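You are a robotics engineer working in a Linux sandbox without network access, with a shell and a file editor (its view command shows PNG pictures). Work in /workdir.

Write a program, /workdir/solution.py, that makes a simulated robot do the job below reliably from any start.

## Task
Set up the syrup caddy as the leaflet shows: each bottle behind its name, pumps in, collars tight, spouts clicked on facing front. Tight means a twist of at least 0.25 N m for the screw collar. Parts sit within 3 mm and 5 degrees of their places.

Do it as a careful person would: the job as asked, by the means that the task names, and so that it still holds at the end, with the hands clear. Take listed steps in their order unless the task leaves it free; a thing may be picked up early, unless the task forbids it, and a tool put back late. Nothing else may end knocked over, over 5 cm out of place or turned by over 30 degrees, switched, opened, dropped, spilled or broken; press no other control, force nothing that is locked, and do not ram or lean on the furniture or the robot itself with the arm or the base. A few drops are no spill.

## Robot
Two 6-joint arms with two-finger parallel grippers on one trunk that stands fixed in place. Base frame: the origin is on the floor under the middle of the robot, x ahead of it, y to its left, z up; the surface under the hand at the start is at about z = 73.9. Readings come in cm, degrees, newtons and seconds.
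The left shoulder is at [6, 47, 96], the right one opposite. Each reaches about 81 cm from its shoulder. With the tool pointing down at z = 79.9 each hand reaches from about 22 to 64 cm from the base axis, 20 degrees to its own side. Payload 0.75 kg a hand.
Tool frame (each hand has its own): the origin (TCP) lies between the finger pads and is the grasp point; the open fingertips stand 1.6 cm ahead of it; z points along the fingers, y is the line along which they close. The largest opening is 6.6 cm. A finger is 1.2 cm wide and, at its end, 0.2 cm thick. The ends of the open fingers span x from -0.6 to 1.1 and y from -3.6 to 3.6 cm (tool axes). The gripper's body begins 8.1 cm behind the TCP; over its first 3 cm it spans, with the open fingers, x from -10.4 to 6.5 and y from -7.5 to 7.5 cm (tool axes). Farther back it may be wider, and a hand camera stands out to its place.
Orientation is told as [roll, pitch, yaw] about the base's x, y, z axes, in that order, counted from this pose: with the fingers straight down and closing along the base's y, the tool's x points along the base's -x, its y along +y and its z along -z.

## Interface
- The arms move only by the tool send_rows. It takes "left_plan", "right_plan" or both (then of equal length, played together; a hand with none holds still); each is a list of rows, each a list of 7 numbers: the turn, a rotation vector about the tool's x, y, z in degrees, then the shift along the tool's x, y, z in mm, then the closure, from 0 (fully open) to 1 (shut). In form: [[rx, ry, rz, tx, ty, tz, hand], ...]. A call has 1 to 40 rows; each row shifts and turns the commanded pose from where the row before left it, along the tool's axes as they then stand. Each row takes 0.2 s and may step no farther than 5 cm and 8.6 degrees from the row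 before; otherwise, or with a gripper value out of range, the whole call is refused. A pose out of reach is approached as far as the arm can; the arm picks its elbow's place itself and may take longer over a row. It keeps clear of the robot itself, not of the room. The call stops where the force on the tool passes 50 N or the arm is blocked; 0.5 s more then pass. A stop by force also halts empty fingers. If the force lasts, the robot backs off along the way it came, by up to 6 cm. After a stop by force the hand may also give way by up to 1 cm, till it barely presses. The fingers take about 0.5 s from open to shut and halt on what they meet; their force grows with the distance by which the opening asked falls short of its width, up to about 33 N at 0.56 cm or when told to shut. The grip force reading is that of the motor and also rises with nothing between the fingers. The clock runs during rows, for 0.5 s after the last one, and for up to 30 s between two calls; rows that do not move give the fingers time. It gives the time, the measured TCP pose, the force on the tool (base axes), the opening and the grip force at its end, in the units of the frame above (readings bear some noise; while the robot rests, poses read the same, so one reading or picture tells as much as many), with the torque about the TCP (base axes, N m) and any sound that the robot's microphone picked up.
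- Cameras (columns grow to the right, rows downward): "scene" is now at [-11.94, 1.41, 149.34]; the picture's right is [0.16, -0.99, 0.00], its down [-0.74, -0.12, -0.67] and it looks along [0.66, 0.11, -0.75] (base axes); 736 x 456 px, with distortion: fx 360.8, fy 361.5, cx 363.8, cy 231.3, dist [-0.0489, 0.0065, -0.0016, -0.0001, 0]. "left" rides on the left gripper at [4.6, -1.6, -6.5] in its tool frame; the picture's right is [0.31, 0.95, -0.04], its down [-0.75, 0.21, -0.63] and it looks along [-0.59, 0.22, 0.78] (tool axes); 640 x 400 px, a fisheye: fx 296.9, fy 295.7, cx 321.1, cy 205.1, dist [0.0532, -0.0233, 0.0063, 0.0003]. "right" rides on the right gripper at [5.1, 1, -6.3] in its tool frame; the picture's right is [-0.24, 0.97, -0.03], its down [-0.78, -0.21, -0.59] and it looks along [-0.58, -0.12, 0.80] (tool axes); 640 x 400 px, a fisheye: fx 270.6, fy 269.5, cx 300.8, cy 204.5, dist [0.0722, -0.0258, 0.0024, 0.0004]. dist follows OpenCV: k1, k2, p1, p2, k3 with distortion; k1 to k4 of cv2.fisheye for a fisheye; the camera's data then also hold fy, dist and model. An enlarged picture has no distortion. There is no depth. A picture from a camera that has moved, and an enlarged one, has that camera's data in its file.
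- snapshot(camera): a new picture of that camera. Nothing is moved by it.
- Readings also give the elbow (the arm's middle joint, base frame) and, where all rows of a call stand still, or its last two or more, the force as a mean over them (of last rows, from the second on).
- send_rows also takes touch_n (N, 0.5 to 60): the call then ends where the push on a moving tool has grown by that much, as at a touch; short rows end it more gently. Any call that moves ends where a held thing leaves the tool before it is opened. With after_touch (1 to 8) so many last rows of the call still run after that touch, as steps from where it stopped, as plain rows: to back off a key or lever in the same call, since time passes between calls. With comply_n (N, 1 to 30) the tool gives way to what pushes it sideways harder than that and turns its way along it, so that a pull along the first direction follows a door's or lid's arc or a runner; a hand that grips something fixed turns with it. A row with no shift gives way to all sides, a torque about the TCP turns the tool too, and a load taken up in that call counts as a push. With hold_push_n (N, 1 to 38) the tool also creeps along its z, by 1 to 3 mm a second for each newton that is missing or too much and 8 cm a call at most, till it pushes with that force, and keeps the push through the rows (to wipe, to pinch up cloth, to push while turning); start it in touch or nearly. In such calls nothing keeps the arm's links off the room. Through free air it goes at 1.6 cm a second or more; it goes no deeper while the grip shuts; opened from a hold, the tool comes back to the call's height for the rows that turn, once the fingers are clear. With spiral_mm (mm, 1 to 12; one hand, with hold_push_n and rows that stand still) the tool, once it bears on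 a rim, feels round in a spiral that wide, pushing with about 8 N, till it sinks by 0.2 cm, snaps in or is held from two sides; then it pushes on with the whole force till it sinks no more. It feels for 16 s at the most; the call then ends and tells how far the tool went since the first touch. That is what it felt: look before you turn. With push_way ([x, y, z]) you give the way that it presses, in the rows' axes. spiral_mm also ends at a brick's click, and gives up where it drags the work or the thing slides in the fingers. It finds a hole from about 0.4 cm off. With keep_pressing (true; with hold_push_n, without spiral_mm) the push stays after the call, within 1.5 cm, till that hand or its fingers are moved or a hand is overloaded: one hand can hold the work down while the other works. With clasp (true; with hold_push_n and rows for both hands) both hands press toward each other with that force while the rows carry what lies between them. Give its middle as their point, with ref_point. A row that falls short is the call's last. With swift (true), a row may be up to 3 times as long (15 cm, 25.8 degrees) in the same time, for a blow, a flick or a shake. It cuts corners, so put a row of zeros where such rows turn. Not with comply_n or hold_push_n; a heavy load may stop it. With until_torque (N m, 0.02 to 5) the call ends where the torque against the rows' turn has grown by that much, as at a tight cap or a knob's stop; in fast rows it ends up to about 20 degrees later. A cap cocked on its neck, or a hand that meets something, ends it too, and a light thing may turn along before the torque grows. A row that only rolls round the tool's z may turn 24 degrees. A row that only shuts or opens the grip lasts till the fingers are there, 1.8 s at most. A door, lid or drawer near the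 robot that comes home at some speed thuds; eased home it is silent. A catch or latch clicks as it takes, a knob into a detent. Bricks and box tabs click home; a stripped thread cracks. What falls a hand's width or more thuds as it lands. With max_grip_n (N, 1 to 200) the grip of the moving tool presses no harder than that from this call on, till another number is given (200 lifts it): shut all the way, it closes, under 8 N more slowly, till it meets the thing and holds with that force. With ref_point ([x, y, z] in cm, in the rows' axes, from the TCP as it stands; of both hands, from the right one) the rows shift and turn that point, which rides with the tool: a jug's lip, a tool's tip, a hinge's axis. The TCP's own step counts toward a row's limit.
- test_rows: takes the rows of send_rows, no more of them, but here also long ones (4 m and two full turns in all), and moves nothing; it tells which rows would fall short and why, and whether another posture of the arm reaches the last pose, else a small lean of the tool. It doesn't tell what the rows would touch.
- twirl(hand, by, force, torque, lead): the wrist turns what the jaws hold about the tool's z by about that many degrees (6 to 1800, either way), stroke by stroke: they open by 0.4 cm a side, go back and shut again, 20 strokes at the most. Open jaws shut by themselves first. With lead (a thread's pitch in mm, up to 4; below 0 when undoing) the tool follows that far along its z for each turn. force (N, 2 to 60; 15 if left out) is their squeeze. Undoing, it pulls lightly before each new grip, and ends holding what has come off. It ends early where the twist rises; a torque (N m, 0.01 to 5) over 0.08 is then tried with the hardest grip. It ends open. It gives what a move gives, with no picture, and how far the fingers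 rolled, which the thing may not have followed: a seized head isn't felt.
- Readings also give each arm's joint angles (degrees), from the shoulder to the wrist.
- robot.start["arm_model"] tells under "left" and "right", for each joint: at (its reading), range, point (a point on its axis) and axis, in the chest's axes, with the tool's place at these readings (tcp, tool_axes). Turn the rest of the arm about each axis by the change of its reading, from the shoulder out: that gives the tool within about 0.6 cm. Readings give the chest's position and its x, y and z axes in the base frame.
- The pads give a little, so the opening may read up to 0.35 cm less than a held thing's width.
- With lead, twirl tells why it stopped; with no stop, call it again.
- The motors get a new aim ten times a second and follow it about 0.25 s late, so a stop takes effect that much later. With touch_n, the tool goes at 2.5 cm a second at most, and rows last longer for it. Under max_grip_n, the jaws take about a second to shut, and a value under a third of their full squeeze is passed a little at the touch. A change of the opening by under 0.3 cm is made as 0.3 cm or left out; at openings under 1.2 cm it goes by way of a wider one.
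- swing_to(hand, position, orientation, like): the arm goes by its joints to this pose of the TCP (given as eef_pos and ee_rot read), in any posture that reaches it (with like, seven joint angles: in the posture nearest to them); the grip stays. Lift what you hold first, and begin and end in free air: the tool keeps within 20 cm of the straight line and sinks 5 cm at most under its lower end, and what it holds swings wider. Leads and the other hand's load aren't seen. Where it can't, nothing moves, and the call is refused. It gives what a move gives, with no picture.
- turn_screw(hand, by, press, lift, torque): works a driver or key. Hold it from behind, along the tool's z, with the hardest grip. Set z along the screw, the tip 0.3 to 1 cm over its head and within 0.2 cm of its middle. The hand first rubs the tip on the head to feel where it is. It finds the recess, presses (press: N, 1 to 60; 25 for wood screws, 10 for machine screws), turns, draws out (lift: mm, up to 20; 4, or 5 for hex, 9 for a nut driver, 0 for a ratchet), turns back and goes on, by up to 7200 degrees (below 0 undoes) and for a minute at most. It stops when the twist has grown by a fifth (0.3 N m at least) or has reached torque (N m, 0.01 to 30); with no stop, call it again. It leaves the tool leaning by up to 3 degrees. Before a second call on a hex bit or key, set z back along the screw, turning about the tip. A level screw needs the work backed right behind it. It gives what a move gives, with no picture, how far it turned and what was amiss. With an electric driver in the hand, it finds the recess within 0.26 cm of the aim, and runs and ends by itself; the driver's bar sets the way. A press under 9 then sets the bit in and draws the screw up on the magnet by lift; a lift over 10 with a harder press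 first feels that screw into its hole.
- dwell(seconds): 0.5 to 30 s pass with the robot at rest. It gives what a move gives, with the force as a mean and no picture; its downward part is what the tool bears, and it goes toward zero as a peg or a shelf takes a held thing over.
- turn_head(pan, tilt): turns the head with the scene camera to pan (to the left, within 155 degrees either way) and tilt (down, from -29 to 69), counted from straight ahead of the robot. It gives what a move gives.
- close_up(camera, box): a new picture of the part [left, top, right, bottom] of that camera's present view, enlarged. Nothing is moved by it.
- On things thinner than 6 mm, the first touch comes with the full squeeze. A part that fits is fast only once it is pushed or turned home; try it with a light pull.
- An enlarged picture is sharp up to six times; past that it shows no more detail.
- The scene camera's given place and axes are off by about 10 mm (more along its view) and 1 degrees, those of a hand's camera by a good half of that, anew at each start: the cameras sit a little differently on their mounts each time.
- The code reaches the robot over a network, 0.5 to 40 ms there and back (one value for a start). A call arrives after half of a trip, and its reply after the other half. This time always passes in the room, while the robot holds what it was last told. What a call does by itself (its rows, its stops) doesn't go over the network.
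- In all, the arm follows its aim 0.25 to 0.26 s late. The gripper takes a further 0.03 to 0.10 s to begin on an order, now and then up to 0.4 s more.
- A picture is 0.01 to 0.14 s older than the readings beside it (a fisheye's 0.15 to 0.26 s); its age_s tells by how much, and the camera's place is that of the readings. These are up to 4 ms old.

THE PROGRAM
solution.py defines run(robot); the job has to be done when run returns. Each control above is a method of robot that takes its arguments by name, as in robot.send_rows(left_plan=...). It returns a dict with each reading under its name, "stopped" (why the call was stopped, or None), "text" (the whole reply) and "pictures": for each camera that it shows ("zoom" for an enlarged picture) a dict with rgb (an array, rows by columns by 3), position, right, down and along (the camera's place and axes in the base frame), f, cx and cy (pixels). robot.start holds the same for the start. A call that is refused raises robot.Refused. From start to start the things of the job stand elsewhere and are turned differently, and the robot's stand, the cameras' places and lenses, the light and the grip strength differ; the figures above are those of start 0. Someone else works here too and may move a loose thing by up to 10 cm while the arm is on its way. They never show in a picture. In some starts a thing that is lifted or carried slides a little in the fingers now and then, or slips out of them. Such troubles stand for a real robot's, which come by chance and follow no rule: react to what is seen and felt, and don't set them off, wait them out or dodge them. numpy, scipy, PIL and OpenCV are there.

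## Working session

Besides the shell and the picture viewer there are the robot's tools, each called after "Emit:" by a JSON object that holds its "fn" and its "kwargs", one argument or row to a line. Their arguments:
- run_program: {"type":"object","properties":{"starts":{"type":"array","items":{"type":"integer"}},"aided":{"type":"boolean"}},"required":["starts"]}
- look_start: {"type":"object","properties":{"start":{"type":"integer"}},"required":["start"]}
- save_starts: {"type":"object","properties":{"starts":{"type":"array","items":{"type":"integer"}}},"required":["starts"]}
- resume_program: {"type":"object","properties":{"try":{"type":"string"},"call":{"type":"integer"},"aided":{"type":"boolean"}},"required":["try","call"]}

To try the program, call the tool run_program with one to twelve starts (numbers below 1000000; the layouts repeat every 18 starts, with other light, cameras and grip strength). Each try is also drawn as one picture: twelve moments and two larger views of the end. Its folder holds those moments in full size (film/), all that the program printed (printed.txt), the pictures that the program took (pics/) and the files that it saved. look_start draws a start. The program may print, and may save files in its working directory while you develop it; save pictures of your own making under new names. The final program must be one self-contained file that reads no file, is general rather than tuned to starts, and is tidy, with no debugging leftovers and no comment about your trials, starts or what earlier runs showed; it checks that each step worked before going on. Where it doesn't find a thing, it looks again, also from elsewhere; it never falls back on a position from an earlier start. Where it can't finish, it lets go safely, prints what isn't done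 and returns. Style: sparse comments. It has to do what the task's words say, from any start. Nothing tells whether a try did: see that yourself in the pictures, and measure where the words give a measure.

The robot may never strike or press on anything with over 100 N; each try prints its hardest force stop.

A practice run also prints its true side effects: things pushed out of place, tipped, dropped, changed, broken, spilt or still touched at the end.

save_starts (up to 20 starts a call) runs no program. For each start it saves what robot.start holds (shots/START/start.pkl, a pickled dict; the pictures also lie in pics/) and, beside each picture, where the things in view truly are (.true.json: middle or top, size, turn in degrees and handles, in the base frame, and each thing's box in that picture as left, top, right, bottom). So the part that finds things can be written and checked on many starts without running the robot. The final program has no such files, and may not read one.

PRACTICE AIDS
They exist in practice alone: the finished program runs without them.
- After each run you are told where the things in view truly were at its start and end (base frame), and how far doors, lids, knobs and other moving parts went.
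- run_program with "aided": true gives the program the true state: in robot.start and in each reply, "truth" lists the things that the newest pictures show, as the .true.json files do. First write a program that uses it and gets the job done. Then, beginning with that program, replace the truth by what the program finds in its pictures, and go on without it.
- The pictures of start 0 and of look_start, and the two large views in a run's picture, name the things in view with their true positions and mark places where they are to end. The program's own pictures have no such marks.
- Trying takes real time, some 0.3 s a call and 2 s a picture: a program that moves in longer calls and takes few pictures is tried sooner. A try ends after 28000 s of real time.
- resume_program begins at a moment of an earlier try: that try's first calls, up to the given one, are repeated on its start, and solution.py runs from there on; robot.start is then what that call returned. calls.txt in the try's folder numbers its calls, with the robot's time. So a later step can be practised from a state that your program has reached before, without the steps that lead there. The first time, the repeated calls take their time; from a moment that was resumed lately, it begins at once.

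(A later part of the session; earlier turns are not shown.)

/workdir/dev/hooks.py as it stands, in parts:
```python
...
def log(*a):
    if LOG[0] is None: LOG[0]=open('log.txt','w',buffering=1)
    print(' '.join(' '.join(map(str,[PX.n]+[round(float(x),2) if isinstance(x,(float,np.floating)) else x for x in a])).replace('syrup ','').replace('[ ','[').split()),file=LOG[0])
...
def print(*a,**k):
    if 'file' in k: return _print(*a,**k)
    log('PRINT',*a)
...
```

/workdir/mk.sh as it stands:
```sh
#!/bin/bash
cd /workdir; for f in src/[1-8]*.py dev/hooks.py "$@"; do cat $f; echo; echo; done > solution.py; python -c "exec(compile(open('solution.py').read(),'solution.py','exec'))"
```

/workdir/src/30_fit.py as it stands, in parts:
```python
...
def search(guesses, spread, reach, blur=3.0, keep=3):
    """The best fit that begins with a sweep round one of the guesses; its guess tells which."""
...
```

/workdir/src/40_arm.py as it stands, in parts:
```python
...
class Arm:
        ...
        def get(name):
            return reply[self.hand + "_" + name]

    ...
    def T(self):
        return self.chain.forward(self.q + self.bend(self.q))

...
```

Emit:
{"fn": "run_program", "kwargs": {
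  "starts": [1,2,3,4,5,6,7,8],
  "aided": true
}}

```text
start 1: the program ran to its end; ended at 1149 s after 565 calls; force stops 0; side effects: none; picture: runs/015_start1/film.png
truly, at the start (base frame, cm): syrup caddy middle [54.5, -9.9, 76.3], turned -71.0 degrees; rose syrup bottle middle [56.9, 11.7, 80.5], turned 0.0 degrees; syrup pump middle [64.2, -32.3, 82.0], turned -114.0 degrees; melon syrup bottle middle [58.3, 26.5, 80.5], turned -180.0 degrees; syrup pump middle [63.0, -38.4, 82.0], turned -97.0 degrees; palm sugar syrup bottle middle [55.1, 19.8, 80.5], turned 93.0 degrees; syrup pump middle [61.8, -44.5, 82.0], turned 50.0 degrees; screw collar middle [59.2, -31.1, 75.4], turned -67.0 degrees; pump spout middle [50.9, -30.5, 75.9], turned 68.0 degrees; screw collar middle [59.0, -35.9, 75.4], turned -9.0 degrees; pump spout middle [48.2, -36.2, 75.9], turned 153.0 degrees; screw collar middle [55.4, -41.9, 75.4], turned 169.0 degrees; pump spout middle [49.0, -41.9, 75.9], turned 88.0 degrees; pump stand middle [56.3, -37.1, 79.5], turned -101.0 degrees; bottle board middle [56.4, 19.6, 74.3], turned -98.0 degrees
truly, at the end (base frame, cm): syrup caddy middle [31.3, -6.8, 76.3], turned -92.0 degrees; rose syrup bottle middle [31.6, 1.3, 80.7], turned -1.0 degrees; syrup pump middle [31.0, -14.9, 83.5], turned -78.0 degrees; melon syrup bottle middle [31.3, -6.9, 80.7], turned 178.0 degrees; syrup pump middle [31.2, -6.9, 83.5], turned -39.0 degrees; palm sugar syrup bottle middle [31.0, -14.8, 80.7], turned 87.0 degrees; syrup pump middle [31.7, 1.2, 83.5], turned 100.0 degrees; screw collar middle [31.0, -14.8, 86.4], turned -81.0 degrees; pump spout middle [29.5, -14.8, 90.6], turned -92.0 degrees; screw collar middle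 [31.3, -6.9, 86.4], turned 23.0 degrees; pump spout middle [30.1, 1.3, 90.6], turned -93.0 degrees; screw collar middle [31.6, 1.3, 86.4], turned 161.0 degrees; pump spout middle [29.7, -6.8, 90.6], turned -93.0 degrees; napkin middle [50.2, 45.1, 75.6], its own corners [[50.4, 43.2, 73.7], [54.6, 36.0, 74.8], [52.2, 34.3, 73.7], [39.4, 53.4, 73.7]], 31% lying open; pump stand middle [56.3, -37.1, 79.5], turned -101.0 degrees

start 2: the program ran to its end; ended at 1075 s after 554 calls; force stops 0; side effects: none; picture: runs/015_start2/film.png
truly, at the start (base frame, cm): syrup caddy middle [48.8, -7.4, 75.7], turned -106.0 degrees; palm sugar syrup bottle middle [51.9, 12.8, 80.0], turned 100.0 degrees; syrup pump middle [57.4, -28.0, 81.5], turned 144.0 degrees; melon syrup bottle middle [58.5, 27.3, 80.0], turned -56.0 degrees; syrup pump middle [58.7, -34.2, 81.5], turned -100.0 degrees; rose syrup bottle middle [54.1, 20.0, 80.0], turned 170.0 degrees; syrup pump middle [60.1, -40.4, 81.5], turned -2.0 degrees; screw collar middle [48.8, -30.1, 74.8], turned 121.0 degrees; pump spout middle [42.9, -31.0, 75.2], turned 161.0 degrees; screw collar middle [52.5, -36.9, 74.8], turned -170.0 degrees; pump spout middle [44.9, -37.0, 75.2], turned 147.0 degrees; screw collar middle [54.4, -42.4, 74.8], turned -61.0 degrees; pump spout middle [44.7, -44.9, 75.2], turned -129.0 degrees; pump stand middle [51.9, -35.7, 79.0], turned -78.0 degrees; bottle board middle [54.9, 19.7, 73.6], turned -108.0 degrees
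truly, at the end (base frame, cm): syrup caddy middle [31.5, -7.0, 75.7], turned -92.0 degrees; palm sugar syrup bottle middle [31.9, 1.2, 80.2], turned 88.0 degrees; syrup pump middle [31.9, 1.3, 83.0], turned -179.0 degrees; melon syrup bottle middle [31.5, -7.0, 80.2], turned -93.0 degrees; syrup pump middle [31.5, -7.0, 83.0], turned -64.0 degrees; rose syrup bottle middle [31.2, -15.3, 80.2], turned 90.0 degrees; syrup pump middle [31.2, -15.2, 83.0], turned 53.0 degrees; screw collar middle [31.9, 1.2, 86.0], turned -146.0 degrees; pump spout middle [30.3, 1.3, 90.3], turned -92.0 degrees; screw collar middle [31.5, -7.0, 86.0], turned -67.0 degrees; pump spout middle [29.9, -6.9, 90.3], turned -92.0 degrees; screw collar middle [31.2, -15.3, 86.0], turned -34.0 degrees; pump spout middle [29.6, -15.2, 90.3], turned -93.0 degrees; napkin middle [48.5, 45.5, 75.0], its own corners [[48.7, 43.7, 73.1], [52.8, 36.3, 74.1], [50.4, 34.7, 73.1], [37.9, 54.0, 73.1]], 31% lying open; pump stand middle [51.9, -35.7, 79.0], turned -78.0 degrees

start 3: the program ran to its end; ended at 1093 s after 554 calls; force stops 0; side effects: none; picture: runs/015_start3/film.png
truly, at the start (base frame, cm): syrup caddy middle [52.2, -5.3, 76.4], turned -97.0 degrees; palm sugar syrup bottle middle [54.4, 28.3, 80.8], turned -169.0 degrees; syrup pump middle [61.2, -26.9, 82.4], turned 134.0 degrees; rose syrup bottle middle [54.9, 21.3, 80.8], turned 94.0 degrees; syrup pump middle [61.8, -33.3, 82.4], turned -71.0 degrees; melon syrup bottle middle [56.8, 14.0, 80.8], turned 179.0 degrees; syrup pump middle [62.4, -39.8, 82.4], turned -22.0 degrees; screw collar middle [53.4, -27.0, 75.5], turned -63.0 degrees; pump spout middle [47.3, -26.8, 76.0], turned 149.0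 degrees; screw collar middle [56.4, -32.8, 75.5], turned -151.0 degrees; pump spout middle [47.8, -33.0, 76.0], turned 78.0 degrees; screw collar middle [54.1, -39.7, 75.5], turned -7.0 degrees; pump spout middle [49.3, -38.8, 76.0], turned 157.0 degrees; bottle board middle [54.9, 21.3, 74.4], turned -86.0 degrees; pump stand middle [54.7, -34.0, 79.7], turned -85.0 degrees
truly, at the end (base frame, cm): syrup caddy middle [30.8, -6.3, 76.4], turned -91.0 degrees; palm sugar syrup bottle middle [31.1, 2.0, 81.0], turned 179.0 degrees; syrup pump middle [31.0, 2.0, 83.9], turned 170.0 degrees; rose syrup bottle middle [30.8, -6.3, 81.0], turned 88.0 degrees; syrup pump middle [30.8, -6.3, 83.9], turned -34.0 degrees; melon syrup bottle middle [30.7, -14.7, 81.0], turned 178.0 degrees; syrup pump middle [30.7, -14.7, 83.9], turned 34.0 degrees; screw collar middle [31.1, 2.0, 86.9], turned 51.0 degrees; pump spout middle [29.1, -6.2, 91.2], turned -91.0 degrees; screw collar middle [30.7, -14.7, 86.9], turned -90.0 degrees; pump spout middle [29.4, 2.0, 91.2], turned -91.0 degrees; screw collar middle [30.8, -6.3, 86.9], turned 76.0 degrees; pump spout middle [29.1, -14.7, 91.3], turned -91.0 degrees; napkin middle [50.6, 48.0, 75.7], its own corners [[50.8, 46.1, 73.8], [54.8, 38.8, 74.8], [52.5, 37.2, 73.8], [40.0, 56.5, 73.8]], 31% lying open

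start 4: the program ran to its end; ended at 1236 s after 581 calls; force stops 0; side effects: none; picture: runs/015_start4/film.png
truly, at the start (base frame, cm): syrup caddy middle [49.5, -3.0, 75.6], turned -100.0 degrees; palm sugar syrup bottle middle [52.3, 23.7, 79.8], turned 30.0 degrees; syrup pump middle [55.8, -24.3, 81.4], turned 95.0 degrees; melon syrup bottle middle [50.4, 31.1, 79.8], turned 92.0 degrees; syrup pump middle [57.7, -30.2, 81.4], turned -4.0 degrees; rose syrup bottle middle [55.1, 16.7, 79.8], turned 22.0 degrees; syrup pump middle [59.7, -36.1, 81.4], turned -102.0 degrees; screw collar middle [50.7, -25.1, 74.8], turned 158.0 degrees; pump spout middle [43.9, -27.7, 75.2], turned 116.0 degrees; screw collar middle [53.2, -31.5, 74.8], turned -129.0 degrees; pump spout middle [45.9, -33.3, 75.2], turned 154.0 degrees; screw collar middle [54.6, -40.0, 74.8], turned 21.0 degrees; pump spout middle [47.3, -40.3, 75.2], turned 70.0 degrees; pump stand middle [51.2, -32.4, 78.9], turned -72.0 degrees; bottle board middle [52.9, 23.9, 73.6], turned -80.0 degrees
truly, at the end (base frame, cm): syrup caddy middle [33.0, -8.1, 75.6], turned -96.0 degrees; palm sugar syrup bottle middle [33.9, 0.0, 80.1], turned -7.0 degrees; syrup pump middle [33.9, 0.0, 82.8], turned 144.0 degrees; melon syrup bottle middle [33.0, -8.2, 80.1], turned 84.0 degrees; syrup pump middle [33.0, -8.2, 82.8], turned 27.0 degrees; rose syrup bottle middle [32.1, -16.0, 80.1], turned -6.0 degrees; syrup pump middle [32.0, -16.0, 82.8], turned -89.0 degrees; screw collar middle [33.9, 0.0, 85.7], turned -149.0 degrees; pump spout middle [32.3, 0.2, 90.0], turned -96.0 degrees; screw collar middle [33.0, -8.2, 85.8], turned 23.0 degrees; pump spout middle [31.4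, -8.0, 90.0], turned -97.0 degrees; screw collar middle [32.1, -16.0, 85.7], turned 156.0 degrees; pump spout middle [30.5, -15.8, 90.0], turned -96.0 degrees; napkin middle [49.0, 49.6, 75.0], its own corners [[49.2, 47.7, 73.1], [53.1, 40.3, 74.1], [50.7, 38.8, 73.1], [38.5, 58.2, 73.1]], 31% lying open; pump stand middle [51.3, -32.4, 78.9], turned -72.0 degrees

start 5: the program ran to its end; ended at 38 s after 55 calls; force stops 0; side effects: none; picture: runs/015_start5/film.png
truly, at the start (base frame, cm): syrup caddy middle [42.2, -55.4, 76.4], turned -116.0 degrees; palm sugar syrup bottle middle [59.4, -32.7, 80.5], turned 143.0 degrees; syrup pump middle [31.0, -76.1, 81.9], turned 8.0 degrees; rose syrup bottle middle [67.2, -29.4, 80.5], turned -155.0 degrees; syrup pump middle [26.4, -79.9, 81.9], turned -141.0 degrees; melon syrup bottle middle [52.8, -36.0, 80.5], turned 22.0 degrees; syrup pump middle [21.8, -83.8, 81.9], turned -73.0 degrees; screw collar middle [28.2, -69.5, 75.5], turned -32.0 degrees; pump spout middle [22.8, -67.1, 76.0], turned -66.0 degrees; screw collar middle [23.3, -75.4, 75.5], turned -110.0 degrees; pump spout middle [16.2, -71.6, 76.0], turned 56.0 degrees; screw collar middle [16.3, -80.3, 75.5], turned 102.0 degrees; pump spout middle [12.8, -74.2, 76.0], turned 66.0 degrees; bottle board middle [60.0, -33.3, 74.5], turned -148.0 degrees
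truly, at the end (base frame, cm): syrup caddy middle [42.2, -55.4, 76.4], turned -116.0 degrees; palm sugar syrup bottle middle [59.4, -32.7, 80.5], turned 143.0 degrees; syrup pump middle [31.0, -76.1, 81.9], turned 8.0 degrees; rose syrup bottle middle [67.2, -29.4, 80.5], turned -155.0 degrees; syrup pump middle [26.4, -79.9, 81.9], turned -141.0 degrees; melon syrup bottle middle [52.8, -36.0, 80.5], turned 22.0 degrees; syrup pump middle [21.8, -83.8, 81.9], turned -73.0 degrees; screw collar middle [28.2, -69.5, 75.5], turned -32.0 degrees; pump spout middle [22.8, -67.1, 76.0], turned -66.0 degrees; screw collar middle [23.3, -75.4, 75.5], turned -110.0 degrees; pump spout middle [16.2, -71.6, 76.0], turned 56.0 degrees; screw collar middle [16.3, -80.3, 75.5], turned 102.0 degrees; pump spout middle [12.8, -74.2, 76.0], turned 66.0 degrees; pump stand middle [22.2, -74.9, 79.5], turned -140.0 degrees

start 6: the program ran to its end; ended at 958 s after 486 calls; force stops 0; side effects: none; picture: runs/015_start6/film.png
truly, at the start (base frame, cm): syrup caddy middle [56.1, -9.1, 77.4], turned -72.0 degrees; palm sugar syrup bottle middle [52.9, 10.4, 81.6], turned -51.0 degrees; syrup pump middle [59.7, -28.3, 83.1], turned -44.0 degrees; rose syrup bottle middle [49.2, 25.9, 81.6], turned -124.0 degrees; syrup pump middle [61.4, -34.2, 83.1], turned -172.0 degrees; melon syrup bottle middle [50.8, 18.2, 81.6], turned -147.0 degrees; syrup pump middle [63.2, -40.2, 83.1], turned -47.0 degrees; screw collar middle [54.1, -27.7, 76.5], turned 46.0 degrees; pump spout middle [47.2, -31.9, 76.9], turned 94.0 degrees; screw collar middle [56.0, -34.9, 76.5], turned 76.0 degrees; pump spout middle [47.7, -38.7, 76.9], turned -136.0 degrees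; screw collar middle [56.4, -43.0, 76.5], turned 146.0 degrees; pump spout middle [49.7, -45.7, 76.9], turned 141.0 degrees; bottle board middle [50.8, 18.2, 75.4], turned -78.0 degrees; pump stand middle [54.9, -36.1, 80.6], turned -74.0 degrees
truly, at the end (base frame, cm): syrup caddy middle [28.6, -4.2, 77.4], turned -143.0 degrees; palm sugar syrup bottle middle [35.1, 0.8, 81.8], turned -143.0 degrees; syrup pump middle [35.1, 0.7, 84.5], turned -42.0 degrees; rose syrup bottle middle [28.8, -4.3, 81.8], turned 127.0 degrees; syrup pump middle [28.8, -4.2, 84.5], turned 165.0 degrees; melon syrup bottle middle [22.2, -9.0, 81.8], turned 127.0 degrees; syrup pump middle [22.3, -9.0, 84.5], turned -33.0 degrees; screw collar middle [35.1, 0.8, 87.4], turned 154.0 degrees; pump spout middle [47.2, -31.9, 76.9], turned 94.0 degrees; screw collar middle [28.8, -4.3, 87.4], turned 138.0 degrees; pump spout middle [47.8, -38.6, 76.9], turned -136.0 degrees; screw collar middle [56.4, -42.9, 76.5], turned 146.0 degrees; pump spout middle [49.8, -45.6, 76.9], turned 141.0 degrees; napkin middle [49.3, 45.0, 76.7], its own corners [[49.5, 43.2, 74.8], [53.7, 35.9, 75.9], [51.4, 34.3, 74.8], [38.5, 53.3, 74.8]], 31% lying open; pump stand middle [55.0, -36.0, 80.6], turned -73.0 degrees

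start 7: the program ran to its end; ended at 1063 s after 549 calls; force stops 0; side effects: none; picture: runs/015_start7/film.png
truly, at the start (base frame, cm): syrup caddy middle [52.7, -6.4, 76.1], turned -79.0 degrees; palm sugar syrup bottle middle [49.3, 13.6, 80.2], turned 67.0 degrees; syrup pump middle [62.8, -26.6, 81.6], turned 137.0 degrees; melon syrup bottle middle [49.8, 21.9, 80.2], turned -15.0 degrees; syrup pump middle [62.7, -32.6, 81.6], turned -4.0 degrees; rose syrup bottle middle [53.2, 27.8, 80.2], turned -15.0 degrees; syrup pump middle [62.7, -38.6, 81.6], turned 41.0 degrees; screw collar middle [56.7, -26.6, 75.2], turned -142.0 degrees; pump spout middle [50.2, -26.5, 75.7], turned 90.0 degrees; screw collar middle [58.0, -31.1, 75.2], turned 123.0 degrees; pump spout middle [47.8, -32.2, 75.7], turned -3.0 degrees; screw collar middle [56.6, -36.8, 75.2], turned 31.0 degrees; pump spout middle [47.6, -38.2, 75.7], turned -75.0 degrees; pump stand middle [56.1, -32.6, 79.2], turned -91.0 degrees; bottle board middle [50.3, 20.8, 74.2], turned -115.0 degrees
truly, at the end (base frame, cm): syrup caddy middle [28.0, -6.5, 76.1], turned -108.0 degrees; palm sugar syrup bottle middle [30.5, 0.9, 80.4], turned -16.0 degrees; syrup pump middle [25.6, -13.8, 83.0], turned 139.0 degrees; melon syrup bottle middle [28.0, -6.4, 80.4], turned -108.0 degrees; syrup pump middle [28.1, -6.4, 83.0], turned 16.0 degrees; rose syrup bottle middle [25.6, -13.8, 80.4], turned -18.0 degrees; syrup pump middle [30.4, 0.9, 83.0], turned 79.0 degrees; screw collar middle [28.0, -6.4, 85.8], turned -61.0 degrees; pump spout middle [26.6, -6.0, 89.9], turned -108.0 degrees; screw collar middle [25.6, -13.8, 85.8], turned -154.0 degrees; pump spout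 middle [29.0, 1.4, 89.9], turned -108.0 degrees; screw collar middle [30.5, 0.9, 86.0], turned -104.0 degrees; pump spout middle [24.1, -13.3, 89.9], turned -109.0 degrees; napkin middle [46.7, 48.6, 75.5], its own corners [[47.0, 46.7, 73.6], [51.6, 39.7, 74.7], [49.4, 37.9, 73.6], [35.4, 56.2, 73.6]], 31% lying open

start 8: the program ran to its end; ended at 1026 s after 539 calls; force stops 0; side effects: none; picture: runs/015_start8/film.png
truly, at the start (base frame, cm): syrup caddy middle [58.8, -5.4, 76.3], turned -90.0 degrees; palm sugar syrup bottle middle [56.2, 24.3, 80.4], turned 105.0 degrees; syrup pump middle [63.8, -24.7, 81.8], turned 104.0 degrees; rose syrup bottle middle [55.3, 31.9, 80.4], turned -157.0 degrees; syrup pump middle [63.7, -30.5, 81.8], turned 161.0 degrees; melon syrup bottle middle [53.1, 16.0, 80.4], turned 168.0 degrees; syrup pump middle [63.6, -36.4, 81.8], turned -95.0 degrees; screw collar middle [55.2, -23.3, 75.5], turned 113.0 degrees; pump spout middle [49.9, -25.1, 76.0], turned 145.0 degrees; screw collar middle [57.9, -29.4, 75.5], turned 72.0 degrees; pump spout middle [51.4, -30.3, 76.0], turned -43.0 degrees; screw collar middle [55.9, -34.7, 75.5], turned -33.0 degrees; pump spout middle [50.5, -36.8, 76.0], turned 8.0 degrees; pump stand middle [57.3, -30.4, 79.4], turned -91.0 degrees; bottle board middle [54.9, 24.7, 74.5], turned -100.0 degrees
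truly, at the end (base frame, cm): syrup caddy middle [30.2, -7.0, 76.3], turned -91.0 degrees; palm sugar syrup bottle middle [30.4, 0.7, 80.5], turned 89.0 degrees; syrup pump middle [30.1, -14.7, 83.1], turned 141.0 degrees; rose syrup bottle middle [30.2, -7.0, 80.5], turned -179.0 degrees; syrup pump middle [30.2, -7.0, 83.1], turned -166.0 degrees; melon syrup bottle middle [30.1, -14.6, 80.5], turned 88.0 degrees; syrup pump middle [30.4, 0.6, 83.1], turned -38.0 degrees; screw collar middle [30.4, 0.7, 85.8], turned -117.0 degrees; pump spout middle [28.9, 0.6, 89.8], turned -91.0 degrees; screw collar middle [30.1, -14.6, 85.8], turned -153.0 degrees; pump spout middle [28.7, -14.6, 89.8], turned -91.0 degrees; screw collar middle [30.2, -7.0, 85.8], turned 103.0 degrees; pump spout middle [28.7, -7.0, 89.8], turned -90.0 degrees; napkin middle [48.7, 50.0, 75.9], its own corners [[49.0, 48.2, 74.0], [53.6, 41.1, 75.0], [51.4, 39.4, 74.0], [37.5, 57.7, 74.0]], 31% lying open
```

```bash
cd /workdir; cat > sum.sh <<'E'
#!/bin/bash
for d in /workdir/runs/$1_start*; do echo "== ${d##*/}"; grep -E "PRINT|END|Trace|REFUSED|GAVE|UNDONE \['" $d/log.txt | sed -e 's/; the commanded.*//' -e 's/Traceback.*\(File.*File.*\)/\1/' | cut -c1-${2:-260} | head -${3:-14}; python - $d/log.txt <<'P'
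import sys,re
for l in open(sys.argv[1]):
    if 'VERDICT' in l:
        parts=l.split('|'); out=[re.search(r'\[.*yaw \S+',l).group(0)]
        for p in parts:
            r=re.findall(r'(\w*)\((\S+) (\S+) z(\S+) y(\S+) t(\S+)\)',p)
            if r: out.append(f"{','.join(x[0] for x in r if x[0])} n{len(r)} d{max(max(abs(float(x[1])),abs(float(x[2]))) for x in r)} z{'/'.join(sorted(set(x[3] for x in r)))} y{max(abs(int(x[4])) for x in r)} t{max(int(x[5]) for x in r)}")
        print('V',' |'.join(out))
P
done
E
chmod +x sum.sh; ./sum.sh 015
```

```text
== 015_start1
565 END real 1286.0 cpu 59.09
V [31.3 -6.8 73.7] yaw -2.0 |palm,melo,rose n3 d0.1 z0.96 y1 t0 | n3 d0.1 z12.60 y0 t0 | n3 d0.1 z11.38 y0 t0 | n3 d0.1 z14.94 y1 t0
== 015_start2
554 END real 1219.3 cpu 58.51
V [31.5 -7. 73. ] yaw -2.0 |rose,melo,palm n3 d0.1 z1.04 y2 t0 | n3 d0.1 z12.66 y0 t0 | n3 d0.1 z11.44 y0 t0 | n3 d0.1 z15.03 y1 t0
== 015_start3
554 END real 1229.64 cpu 60.3
V [30.8 -6.3 73.7] yaw -1.0 |melo,rose,palm n3 d0.2 z1.02 y1 t0 | n3 d0.1 z12.60 y0 t0 | n3 d0.2 z11.45 y0 t0 | n3 d0.1 z15.08 y0 t0
== 015_start4
581 END real 1417.68 cpu 69.38
V [33. -8.1 73. ] yaw -6.0 |rose,melo,palm n3 d0.2 z1.06 y1 t0 | n2 d0.1 z12.60 y0 t0 | n3 d0.2 z11.47 y0 t0 | n3 d0.2 z15.04 y1 t0
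== 015_start5
24 PRINT fetch_caddy: the stand is not to be seen
34 PRINT fetch_caddy: the stand is not to be seen
44 PRINT fetch_caddy: the stand is not to be seen
54 PRINT fetch_caddy: the stand is not to be seen
54 GAVE UP the stand is not to be seen
54 UNDONE ['3 bottles not in the caddy', '3 pumps not in', '3 collars not tight', '3 spouts not clicked on facing front']
55 END real 90.04 cpu 23.98
V [42.2 -55.4 73.9] yaw -26.0 |melo,palm,rose n3 d11.1 z0.80 y42 t0 | n3 d5.9 z11.20 y0 t0 | n3 d12.4 z0.80 y0 t0 | n3 d19.7 z0.80 y178 t0
== 015_start6
344 PRINT add_part: the seat of the collar is not where it was seen
447 PRINT tighten: the collar is not to be seen on its bottle
465 PRINT tighten: the collar is not to be seen on its bottle
482 PRINT tighten: the collar is not to be seen on its bottle
485 GAVE UP the collar is not to be seen on its bottle
485 UNDONE ['2 collars not tight', '3 spouts not clicked on facing front']
486 END real 1044.34 cpu 57.24
V [28.6 -4.2 74.8] yaw -53.0 |melo,rose,palm n3 d0.2 z0.97 y0 t0 | n3 d0.2 z12.58 y0 t0 | n3 d47.6 z0.77/11.33 y0 t0 | n3 d46.2 z0.77 y123 t0
== 015_start7
549 END real 1160.85 cpu 62.12
V [28. -6.5 73.6] yaw -18.0 |rose,melo,palm n3 d0.1 z1.00 y2 t0 | n3 d0.1 z12.60 y0 t0 | n3 d0.1 z11.40/11.50 y0 t0 | n3 d0.1 z15.00 y1 t0
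== 015_start8
539 END real 1126.35 cpu 55.41
V [30.2 -7. 73.9] yaw -1.0 |melo,rose,palm n3 d0.1 z1.03 y2 t0 | n3 d0.1 z12.59 y0 t0 | n3 d0.1 z11.38 y0 t0 | n3 d0.1 z14.97 y1 t0
```

```bash
cd /workdir && python - <<'E'
import json,glob,pickle
for d in sorted(glob.glob('shots/*'),key=lambda d:int(d.split('/')[1])):
    fs=glob.glob(d+'/pics/*scene*.true.json')+glob.glob(d+'/*scene*.true.json'); T=json.load(open(fs[0])); T=T if isinstance(T,list) else T.get('things',T)
    s=pickle.load(open(d+'/start.pkl','rb')); n=int(d.split('/')[1])
    g=lambda k:[(t['centre'][:2],t['yaw']) for t in T if k in t['name'] and 'centre' in t]
    print(n,n%18,g('caddy'),g('stand'),g('board'),s['head pan, tilt'],s['chest axes'][0])
E
cat runs/015_start5/log.txt | cut -c1-220 | head -20
```

```text
0 0 [([51.6, -4.4], -90.0)] [([54.4, -31.5], -80.0)] [([51.5, 23.9], -78.0)] [9.1, 48.2] [1.0, 0.0, 0.0]
1 1 [([54.5, -9.9], -71.0)] [([56.3, -37.1], -101.0)] [([56.4, 19.6], -98.0)] [-6.4, 50.0] [1.0, 0.0, 0.0]
2 2 [([48.8, -7.4], -106.0)] [([51.9, -35.7], -78.0)] [([54.9, 19.7], -108.0)] [-20.4, 48.1] [1.0, 0.0, 0.0]
3 3 [([52.2, -5.3], -97.0)] [([54.7, -34.0], -85.0)] [([54.9, 21.3], -86.0)] [-8.2, 35.3] [1.0, 0.0, 0.0]
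4 4 [([49.5, -3.0], -100.0)] [([51.2, -32.4], -72.0)] [([52.9, 23.9], -80.0)] [10.2, 58.3] [1.0, -0.0004, 0.0]
5 5 [([54.0, -10.2], -72.0)] [([53.7, -38.2], -95.0)] [([51.0, 18.0], -103.0)] [1.4, 59.1] [1.0, 0.0, 0.0]
6 6 [([56.1, -9.1], -72.0)] [([54.9, -36.1], -74.0)] [([50.8, 18.2], -78.0)] [-16.2, 48.0] [1.0, 0.0001, 0.0]
7 7 [([52.7, -6.4], -79.0)] [([56.1, -32.6], -91.0)] [([50.3, 20.8], -115.0)] [6.4, 59.6] [1.0, 0.0, 0.0]
8 8 [([58.8, -5.4], -90.0)] [([57.3, -30.4], -91.0)] [([54.9, 24.7], -100.0)] [1.4, 39.9] [1.0, 0.0, 0.0]
9 9 [([52.7, -10.5], -82.0)] [([52.8, -37.7], -82.0)] [([57.2, 17.2], -99.0)] [-9.5, 49.3] [1.0, 0.0003, 0.0]
10 10 [([50.3, -5.0], -64.0)] [([55.2, -32.7], -75.0)] [([52.1, 23.0], -98.0)] [-15.4, 44.0] [1.0, -0.0003, 0.0]
11 11 [([52.2, -1.1], -98.0)] [([54.3, -30.2], -75.0)] [([51.9, 26.9], -74.0)] [1.6, 44.3] [1.0, 0.0001, 0.0]
12 12 [([53.5, -2.8], -88.0)] [([58.2, -28.0], -99.0)] [([51.6, 25.2], -75.0)] [4.6, 45.0] [1.0, -0.0004, 0.0]
13 13 [([52.1, -4.2], -97.0)] [([57.4, -30.4], -95.0)] [([52.6, 24.0], -80.0)] [-6.2, 38.5] [1.0, 0.0, 0.0]
14 14 [([52.0, -11.3], -86.0)] [([53.3, -38.6], -107.0)] [] [-17.8, 42.0] [1.0, -0.0001, 0.0]
15 15 [([56.7, -4.7], -93.0)] [] [] [-14.0, 36.1] [1.0, -0.0001, 0.0]
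16 16 [([59.7, -6.2], -80.0)] [([58.3, -32.6], -98.0)] [([52.6, 22.4], -112.0)] [-14.0, 42.0] [1.0, 0.0, 0.0]
17 17 [([55.7, -6.6], -70.0)] [([57.1, -31.5], -92.0)] [([53.5, 20.0], -84.0)] [-0.9, 38.7] [1.0, 0.0, 0.0]
18 0 [([51.6, -4.4], -90.0)] [([54.4, -31.5], -80.0)] [([51.5, 23.9], -78.0)] [2.2, 53.2] [1.0, 0.0, 0.0]
19 1 [([54.5, -9.9], -71.0)] [([56.3, -37.1], -101.0)] [([56.4, 19.6], -98.0)] [-15.0, 40.2] [1.0, 0.0, 0.0]
20 2 [([48.8, -7.4], -106.0)] [([51.9, -35.7], -78.0)] [([54.9, 19.7], -108.0)] [4.3, 57.6] [1.0, 0.0, 0.0]
36 0 [([51.6, -4.3], -90.0)] [([54.4, -31.5], -80.0)] [([51.4, 23.9], -78.0)] [13.7, 53.3] [1.0, 0.0004, 0.0]
54 0 [([51.6, -4.4], -90.0)] [([54.4, -31.5], -80.0)] [([51.5, 23.9], -78.0)] [-2.9, 45.7] [1.0, 0.0, 0.0]
1005 15 [([56.7, -4.7], -93.0)] [([57.9, -31.0], -89.0)] [([55.6, 23.9], -104.0)] [-13.2, 50.6] [1.0, -0.0001, 0.0]
1006 16 [([59.7, -6.2], -80.0)] [([58.3, -32.6], -98.0)] [([52.5, 22.4], -112.0)] [9.8, 47.2] [1.0, 0.0002, 0.0]
1007 17 [([55.7, -6.6], -70.0)] [([57.1, -31.5], -92.0)] [([53.5, 20.0], -84.0)] [-3.9, 50.6] [1.0, 0.0, 0.0]
2008 10 [([50.3, -5.0], -64.0)] [([55.2, -32.7], -75.0)] [([52.1, 23.0], -98.0)] [-15.3, 54.2] [1.0, -0.0003, 0.0]
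2009 11 [([52.2, -1.1], -98.0)] [([54.3, -30.2], -75.0)] [([51.9, 26.9], -74.0)] [7.9, 57.0] [1.0, 0.0001, 0.0]
2010 12 [([53.5, -2.8], -88.0)] [([58.2, -28.0], -99.0)] [([51.6, 25.2], -75.0)] [-4.9, 49.1] [1.0, -0.0004, 0.0]
3011 5 [([54.0, -10.2], -72.0)] [([53.6, -38.2], -95.0)] [([51.0, 18.0], -103.0)] [-11.2, 47.4] [1.0, -0.0004, 0.0]
3012 6 [([56.1, -9.1], -73.0)] [([54.9, -36.1], -74.0)] [([50.8, 18.2], -78.0)] [-9.9, 43.0] [1.0, 0.0, 0.0]
3013 7 [([52.7, -6.4], -79.0)] [([56.1, -32.6], -91.0)] [([50.3, 20.8], -115.0)] [9.3, 58.9] [1.0, -0.0002, 0.0]
40014 0 [([51.6, -4.4], -90.0)] [([54.4, -31.5], -80.0)] [([51.5, 23.9], -78.0)] [-11.0, 40.3] [1.0, 0.0, 0.0]
40015 1 [([54.5, -9.9], -71.0)] [([56.3, -37.1], -101.0)] [([56.4, 19.6], -98.0)] [-10.0, 43.3] [1.0, 0.0, 0.0]
40016 2 [([48.8, -7.4], -106.0)] [([51.9, -35.7], -78.0)] [([54.9, 19.7], -108.0)] [3.6, 45.1] [1.0, 0.0, 0.0]
500017 13 [([52.1, -4.2], -97.0)] [([57.4, -30.4], -95.0)] [([52.6, 24.0], -80.0)] [6.3, 36.4] [1.0, 0.0003, 0.0]
500018 14 [([52.0, -11.3], -86.0)] [([53.3, -38.6], -107.0)] [([50.1, 16.6], -88.0)] [-0.3, 45.7] [1.0, -0.0001, 0.0]
500019 15 [([56.7, -4.7], -93.0)] [] [([55.6, 23.9], -104.0)] [4.1, 56.0] [1.0, 0.0, 0.0]
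7 jaws 4.6 4.6 0.0s
9 jaws 4.6 4.6 0.0s
10 FETCH_CADDY
11 scan caddy 0 of 1 rests 1 pic 11 1.5s
12 scan caddy 0 of 1 rests 1 pic 12 1.0s
14 confirm caddy True [39.6 -56.5 74.37] yaw -28.0 lean 0.8 | true [42.2 -55.4 73.9] yaw -26 tilt 0 14 0.1s
14 scan caddy 1 of 1 rests 1 pic 13 1.4s
15 see new_stance caddy 1 [15] sc 0.79 seen 1.00 x [0.01 -0.02 -0.03] [-0. 0.1 -0.1] [39.61 -56.52 74.34] yaw -28.0 lean 0.9 | true [42.2 -55.4 73.9] yaw -26 tilt 0 0.3s
15 calibrate 1.01 73.97 [41.36 -57.32 73.97] yaw -28.0 lean 0.0 0.0s
15 refresh 0 lost [] 0.0s
17 confirm stand False [74.19 -57.25 75.7 ] yaw 50.5 lean 1.6 | true [22.2 -74.9 73.9] yaw -50 tilt 0 17 0.2s
17 scan stand 0 of 1 rests 1 pic 16 1.0s
18 scan stand 0 of 1 rests 1 pic 18 1.0s
19 scan stand 0 of 1 rests 1 pic 19 0.7s
21 confirm stand False [60.95 -41.16 74.2 ] yaw 30.0 lean 0.5 | true [22.2 -74.9 73.9] yaw -50 tilt 0 21 0.1s
22 confirm stand False [61. -41.35 74.01] yaw 29.4 lean 1.2 | true [22.2 -74.9 73.9] yaw -50 tilt 0 22 0.2s
22 scan stand 0 of 1 rests 1 pic 20 1.1s
23 scan stand 0 of 1 rests 1 pic 23 0.6s
24 scan stand 0 of 1 rests 1 pic 24 0.5s
24 PRINT fetch_caddy: the stand is not to be seen
```

View /workdir/runs/015_start5/film.png

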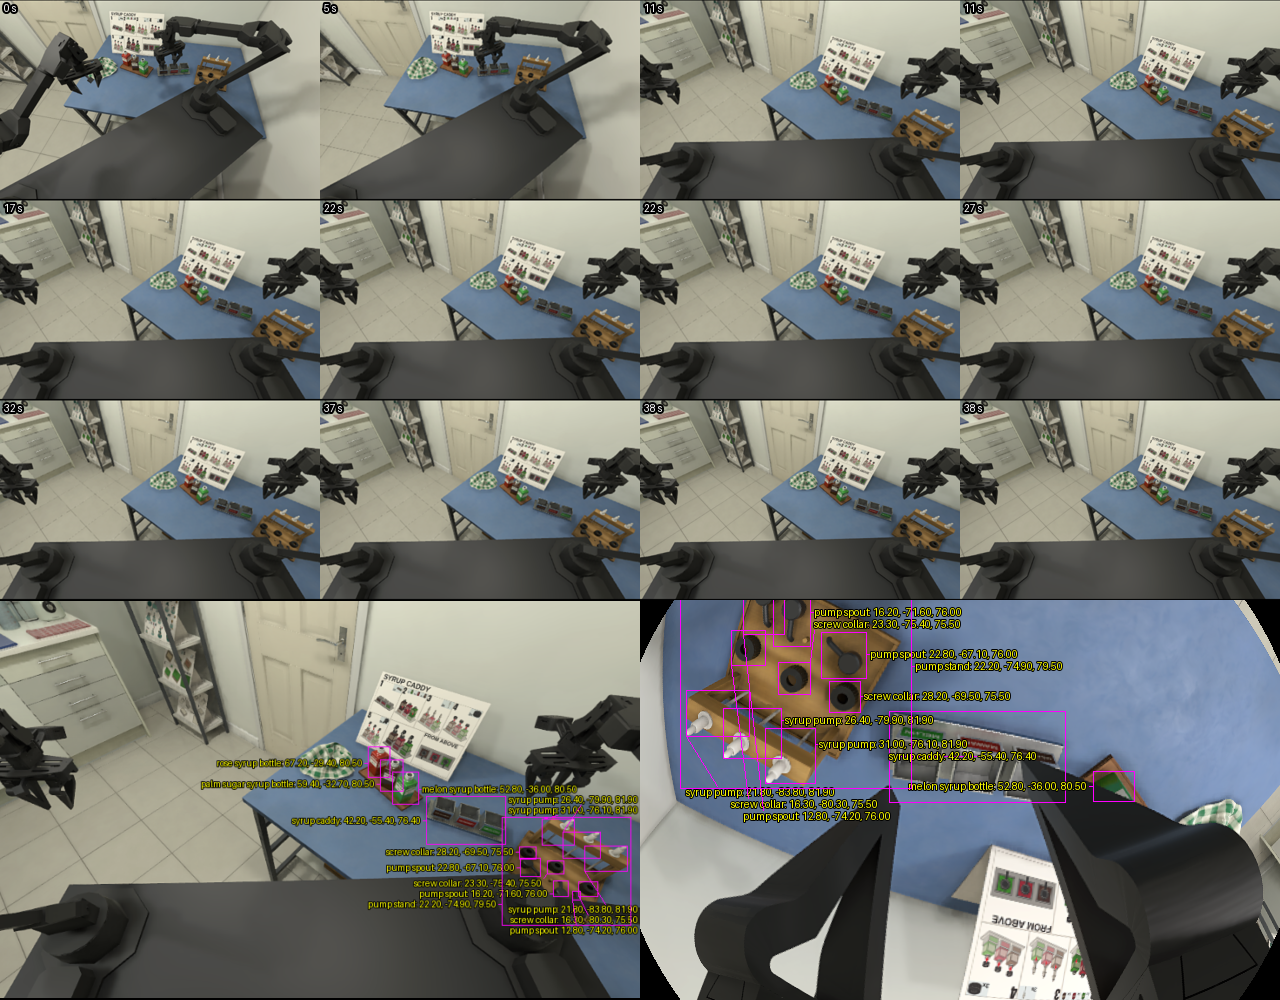

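```bash
cd /workdir && cp -r shots/5 old/shots5 && cp -r shots/3011 old/shots3011; cat > lay.py <<'E'
import json,glob,pickle,sys
for n in sys.argv[1:]:
    d='shots/'+n
    fs=glob.glob(d+'/pics/*scene*.true.json')+glob.glob(d+'/*scene*.true.json'); T=json.load(open(fs[0])); T=T if isinstance(T,list) else T.get('things',T)
    s=pickle.load(open(d+'/start.pkl','rb')); n=int(n)
    g=lambda k:[(t['centre'][:2],t['yaw']) for t in T if k in t['name'] and 'centre' in t]
    print(n,n%18,g('caddy'),g('stand'),g('board'),s['head pan, tilt'],s['left_eef_pos'],s['right_eef_pos'])
E
python lay.py 5 3011
```

```text
5 5 [([54.0, -10.2], -72.0)] [([53.7, -38.2], -95.0)] [([51.0, 18.0], -103.0)] [1.4, 59.1] [28.54, 4.02, 104.39] [31.93, -33.85, 99.7]
3011 5 [([54.0, -10.2], -72.0)] [([53.6, -38.2], -95.0)] [([51.0, 18.0], -103.0)] [-11.2, 47.4] [28.69, -1.37, 100.08] [43.02, -41.94, 106.11]
```

Emit:
{"fn": "save_starts", "kwargs": {
  "starts": [5,3011,23,41,6,9,10,11,12,13,14,15,16,17]
}}

```text
shots/5: start.pkl, pics/000_scene.true.json, pics/000_right.true.json, pics/000_left.true.json
shots/3011: start.pkl, pics/000_scene.true.json, pics/000_right.true.json, pics/000_left.true.json
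shots/23: start.pkl, pics/000_scene.true.json, pics/000_right.true.json, pics/000_left.true.json
shots/41: start.pkl, pics/000_scene.true.json, pics/000_right.true.json, pics/000_left.true.json
shots/6: start.pkl, pics/000_scene.true.json, pics/000_right.true.json, pics/000_left.true.json
shots/9: start.pkl, pics/000_scene.true.json, pics/000_right.true.json, pics/000_left.true.json
shots/10: start.pkl, pics/000_scene.true.json, pics/000_right.true.json, pics/000_left.true.json
shots/11: start.pkl, pics/000_scene.true.json, pics/000_right.true.json, pics/000_left.true.json
shots/12: start.pkl, pics/000_scene.true.json, pics/000_right.true.json, pics/000_left.true.json
shots/13: start.pkl, pics/000_scene.true.json, pics/000_right.true.json, pics/000_left.true.json
shots/14: start.pkl, pics/000_scene.true.json, pics/000_right.true.json, pics/000_left.true.json
shots/15: start.pkl, pics/000_scene.true.json, pics/000_right.true.json, pics/000_left.true.json
shots/16: start.pkl, pics/000_scene.true.json, pics/000_right.true.json, pics/000_left.true.json
shots/17: start.pkl, pics/000_scene.true.json, pics/000_right.true.json, pics/000_left.true.json
```

```bash
cd /workdir && python lay.py 5 3011 23 41 6 9 10 11 12 13 14 15 16 17
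```

```text
5 5 [([54.0, -10.2], -72.0)] [([53.7, -38.2], -95.0)] [([51.0, 18.0], -103.0)] [1.4, 59.1] [28.54, 4.02, 104.39] [31.93, -33.85, 99.7]
3011 5 [([54.0, -10.2], -72.0)] [([53.6, -38.2], -95.0)] [([51.0, 18.0], -103.0)] [-11.2, 47.4] [28.69, -1.37, 100.08] [43.02, -41.94, 106.11]
23 5 [([54.0, -10.2], -72.0)] [([53.6, -38.2], -95.0)] [([51.0, 18.0], -103.0)] [-1.5, 54.6] [28.54, 3.85, 103.96] [38.34, -32.17, 105.72]
41 5 [([54.0, -10.2], -72.0)] [([53.7, -38.2], -95.0)] [([51.0, 18.0], -103.0)] [7.7, 49.7] [34.85, 4.48, 96.98] [32.5, -35.51, 105.0]
6 6 [([56.1, -9.1], -72.0)] [([54.9, -36.1], -74.0)] [([50.8, 18.2], -78.0)] [-16.2, 48.0] [34.79, 5.27, 98.76] [37.28, -39.96, 103.07]
9 9 [([52.7, -10.5], -82.0)] [([52.8, -37.7], -82.0)] [([57.2, 17.2], -99.0)] [-9.5, 49.3] [34.92, 4.29, 97.51] [32.86, -25.84, 109.01]
10 10 [([50.3, -5.0], -64.0)] [([55.2, -32.7], -75.0)] [([52.1, 23.0], -98.0)] [-15.4, 44.0] [34.81, 5.08, 99.91] [46.31, -38.29, 100.27]
11 11 [([52.2, -1.1], -98.0)] [([54.3, -30.2], -75.0)] [([51.9, 26.9], -74.0)] [1.6, 44.3] [34.94, 3.9, 98.95] [33.19, -25.3, 108.96]
12 12 [([53.5, -2.8], -88.0)] [([58.2, -28.0], -99.0)] [([51.6, 25.2], -75.0)] [4.6, 45.0] [34.87, 4.82, 102.67] [40.59, -27.33, 103.25]
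13 13 [([52.1, -4.2], -97.0)] [([57.4, -30.4], -95.0)] [([52.6, 24.0], -80.0)] [-6.2, 38.5] [34.59, 6.45, 100.44] [43.17, -35.32, 105.6]
14 14 [([52.0, -11.3], -86.0)] [([53.3, -38.6], -107.0)] [] [-17.8, 42.0] [40.12, 58.93, 97.28] [36.94, -45.76, 108.34]
15 15 [([56.7, -4.7], -93.0)] [] [] [-14.0, 36.1] [28.07, 6.66, 106.92] [29.02, -20.23, 111.58]
16 16 [([59.7, -6.2], -80.0)] [([58.3, -32.6], -98.0)] [([52.6, 22.4], -112.0)] [-14.0, 42.0] [28.75, 2.03, 106.32] [37.57, -31.35, 104.38]
17 17 [([55.7, -6.6], -70.0)] [([57.1, -31.5], -92.0)] [([53.5, 20.0], -84.0)] [-0.9, 38.7] [34.98, 3.8, 100.59] [42.51, -37.33, 102.18]
```

```bash
cd /workdir && cat runs/015_start5/pics/000_scene.json | tr -d ' \n' | cut -c1-300; echo; cat runs/007_start5/pics/000_scene.json | tr -d ' \n' | cut -c1-300; echo; cat > dev/peek.py <<'E'
def main(robot):
    log({k:v for k,v in robot.start.items() if k in('left_eef_pos','right_eef_pos','head pan, tilt','chest position')})
E
./mk.sh dev/peek.py
```

```text
{"position":[-14.21,-4.24,147.98],"right":[-0.5469,-0.8372,0.0],"down":[-0.7063,0.4614,-0.5368],"along":[0.4494,-0.2936,-0.8437],"f":305.9,"cx":356.7,"cy":231.4,"fy":307.1,"dist":[-0.0261,0.0059,-0.0007,0.0021,0],"model":"radial","age_s":0.045}

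{"position":[-13.16,0.18,147.77],"right":[0.0244,-0.9997,0.0],"down":[-0.8582,-0.021,-0.5129],"along":[0.5127,0.0125,-0.8585],"f":305.9,"cx":356.7,"cy":231.4,"fy":307.1,"dist":[-0.0261,0.0059,-0.0007,0.0021,0],"model":"radial","age_s":0.045}
```

Emit:
{"fn": "run_program", "kwargs": {
  "starts": [5],
  "aided": true
}}

```text
start 5: the program ran to its end; ended at 0 s after 0 calls; force stops 0; side effects: none; picture: runs/017_start5/film.png
truly, at the start (base frame, cm): syrup caddy middle [54.0, -10.2, 76.3], turned -72.0 degrees; palm sugar syrup bottle middle [50.0, 17.7, 80.2], turned -151.0 degrees; syrup pump middle [60.4, -33.0, 81.5], turned 53.0 degrees; rose syrup bottle middle [53.4, 25.8, 80.2], turned -110.0 degrees; syrup pump middle [59.9, -38.7, 81.5], turned -96.0 degrees; melon syrup bottle middle [47.8, 11.0, 80.2], turned 67.0 degrees; syrup pump middle [59.4, -44.4, 81.5], turned -28.0 degrees; screw collar middle [56.3, -32.4, 75.5], turned 21.0 degrees; pump spout middle [48.9, -32.5, 75.9], turned 83.0 degrees; screw collar middle [52.2, -38.9, 75.5], turned -78.0 degrees; pump spout middle [46.6, -37.5, 75.9], turned -169.0 degrees; screw collar middle [53.3, -45.8, 75.5], turned 147.0 degrees; pump spout middle [48.3, -42.9, 75.9], turned 121.0 degrees; pump stand middle [53.7, -38.2, 79.2], turned -95.0 degrees; bottle board middle [51.0, 18.0, 74.5], turned -103.0 degrees
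truly, at the end (base frame, cm): syrup caddy middle [54.0, -10.2, 76.3], turned -72.0 degrees; palm sugar syrup bottle middle [50.0, 17.7, 80.2], turned -151.0 degrees; syrup pump middle [60.4, -33.0, 81.5], turned 53.0 degrees; rose syrup bottle middle [53.4, 25.8, 80.2], turned -110.0 degrees; syrup pump middle [59.9, -38.7, 81.5], turned -96.0 degrees; melon syrup bottle middle [47.8, 11.0, 80.2], turned 67.0 degrees; syrup pump middle [59.4, -44.4, 81.5], turned -28.0 degrees; screw collar middle [56.3, -32.4, 75.5], turned 21.0 degrees; pump spout middle [48.9, -32.5, 75.9], turned 83.0 degrees; screw collar middle [52.2, -38.9, 75.5], turned -78.0 degrees; pump spout middle [46.6, -37.5, 75.9], turned -169.0 degrees; screw collar middle [53.3, -45.8, 75.5], turned 147.0 degrees; pump spout middle [48.3, -42.9, 75.9], turned 121.0 degrees; pump stand middle [53.7, -38.2, 79.2], turned -95.0 degrees; bottle board middle [51.0, 18.0, 74.5], turned -103.0 degrees
```

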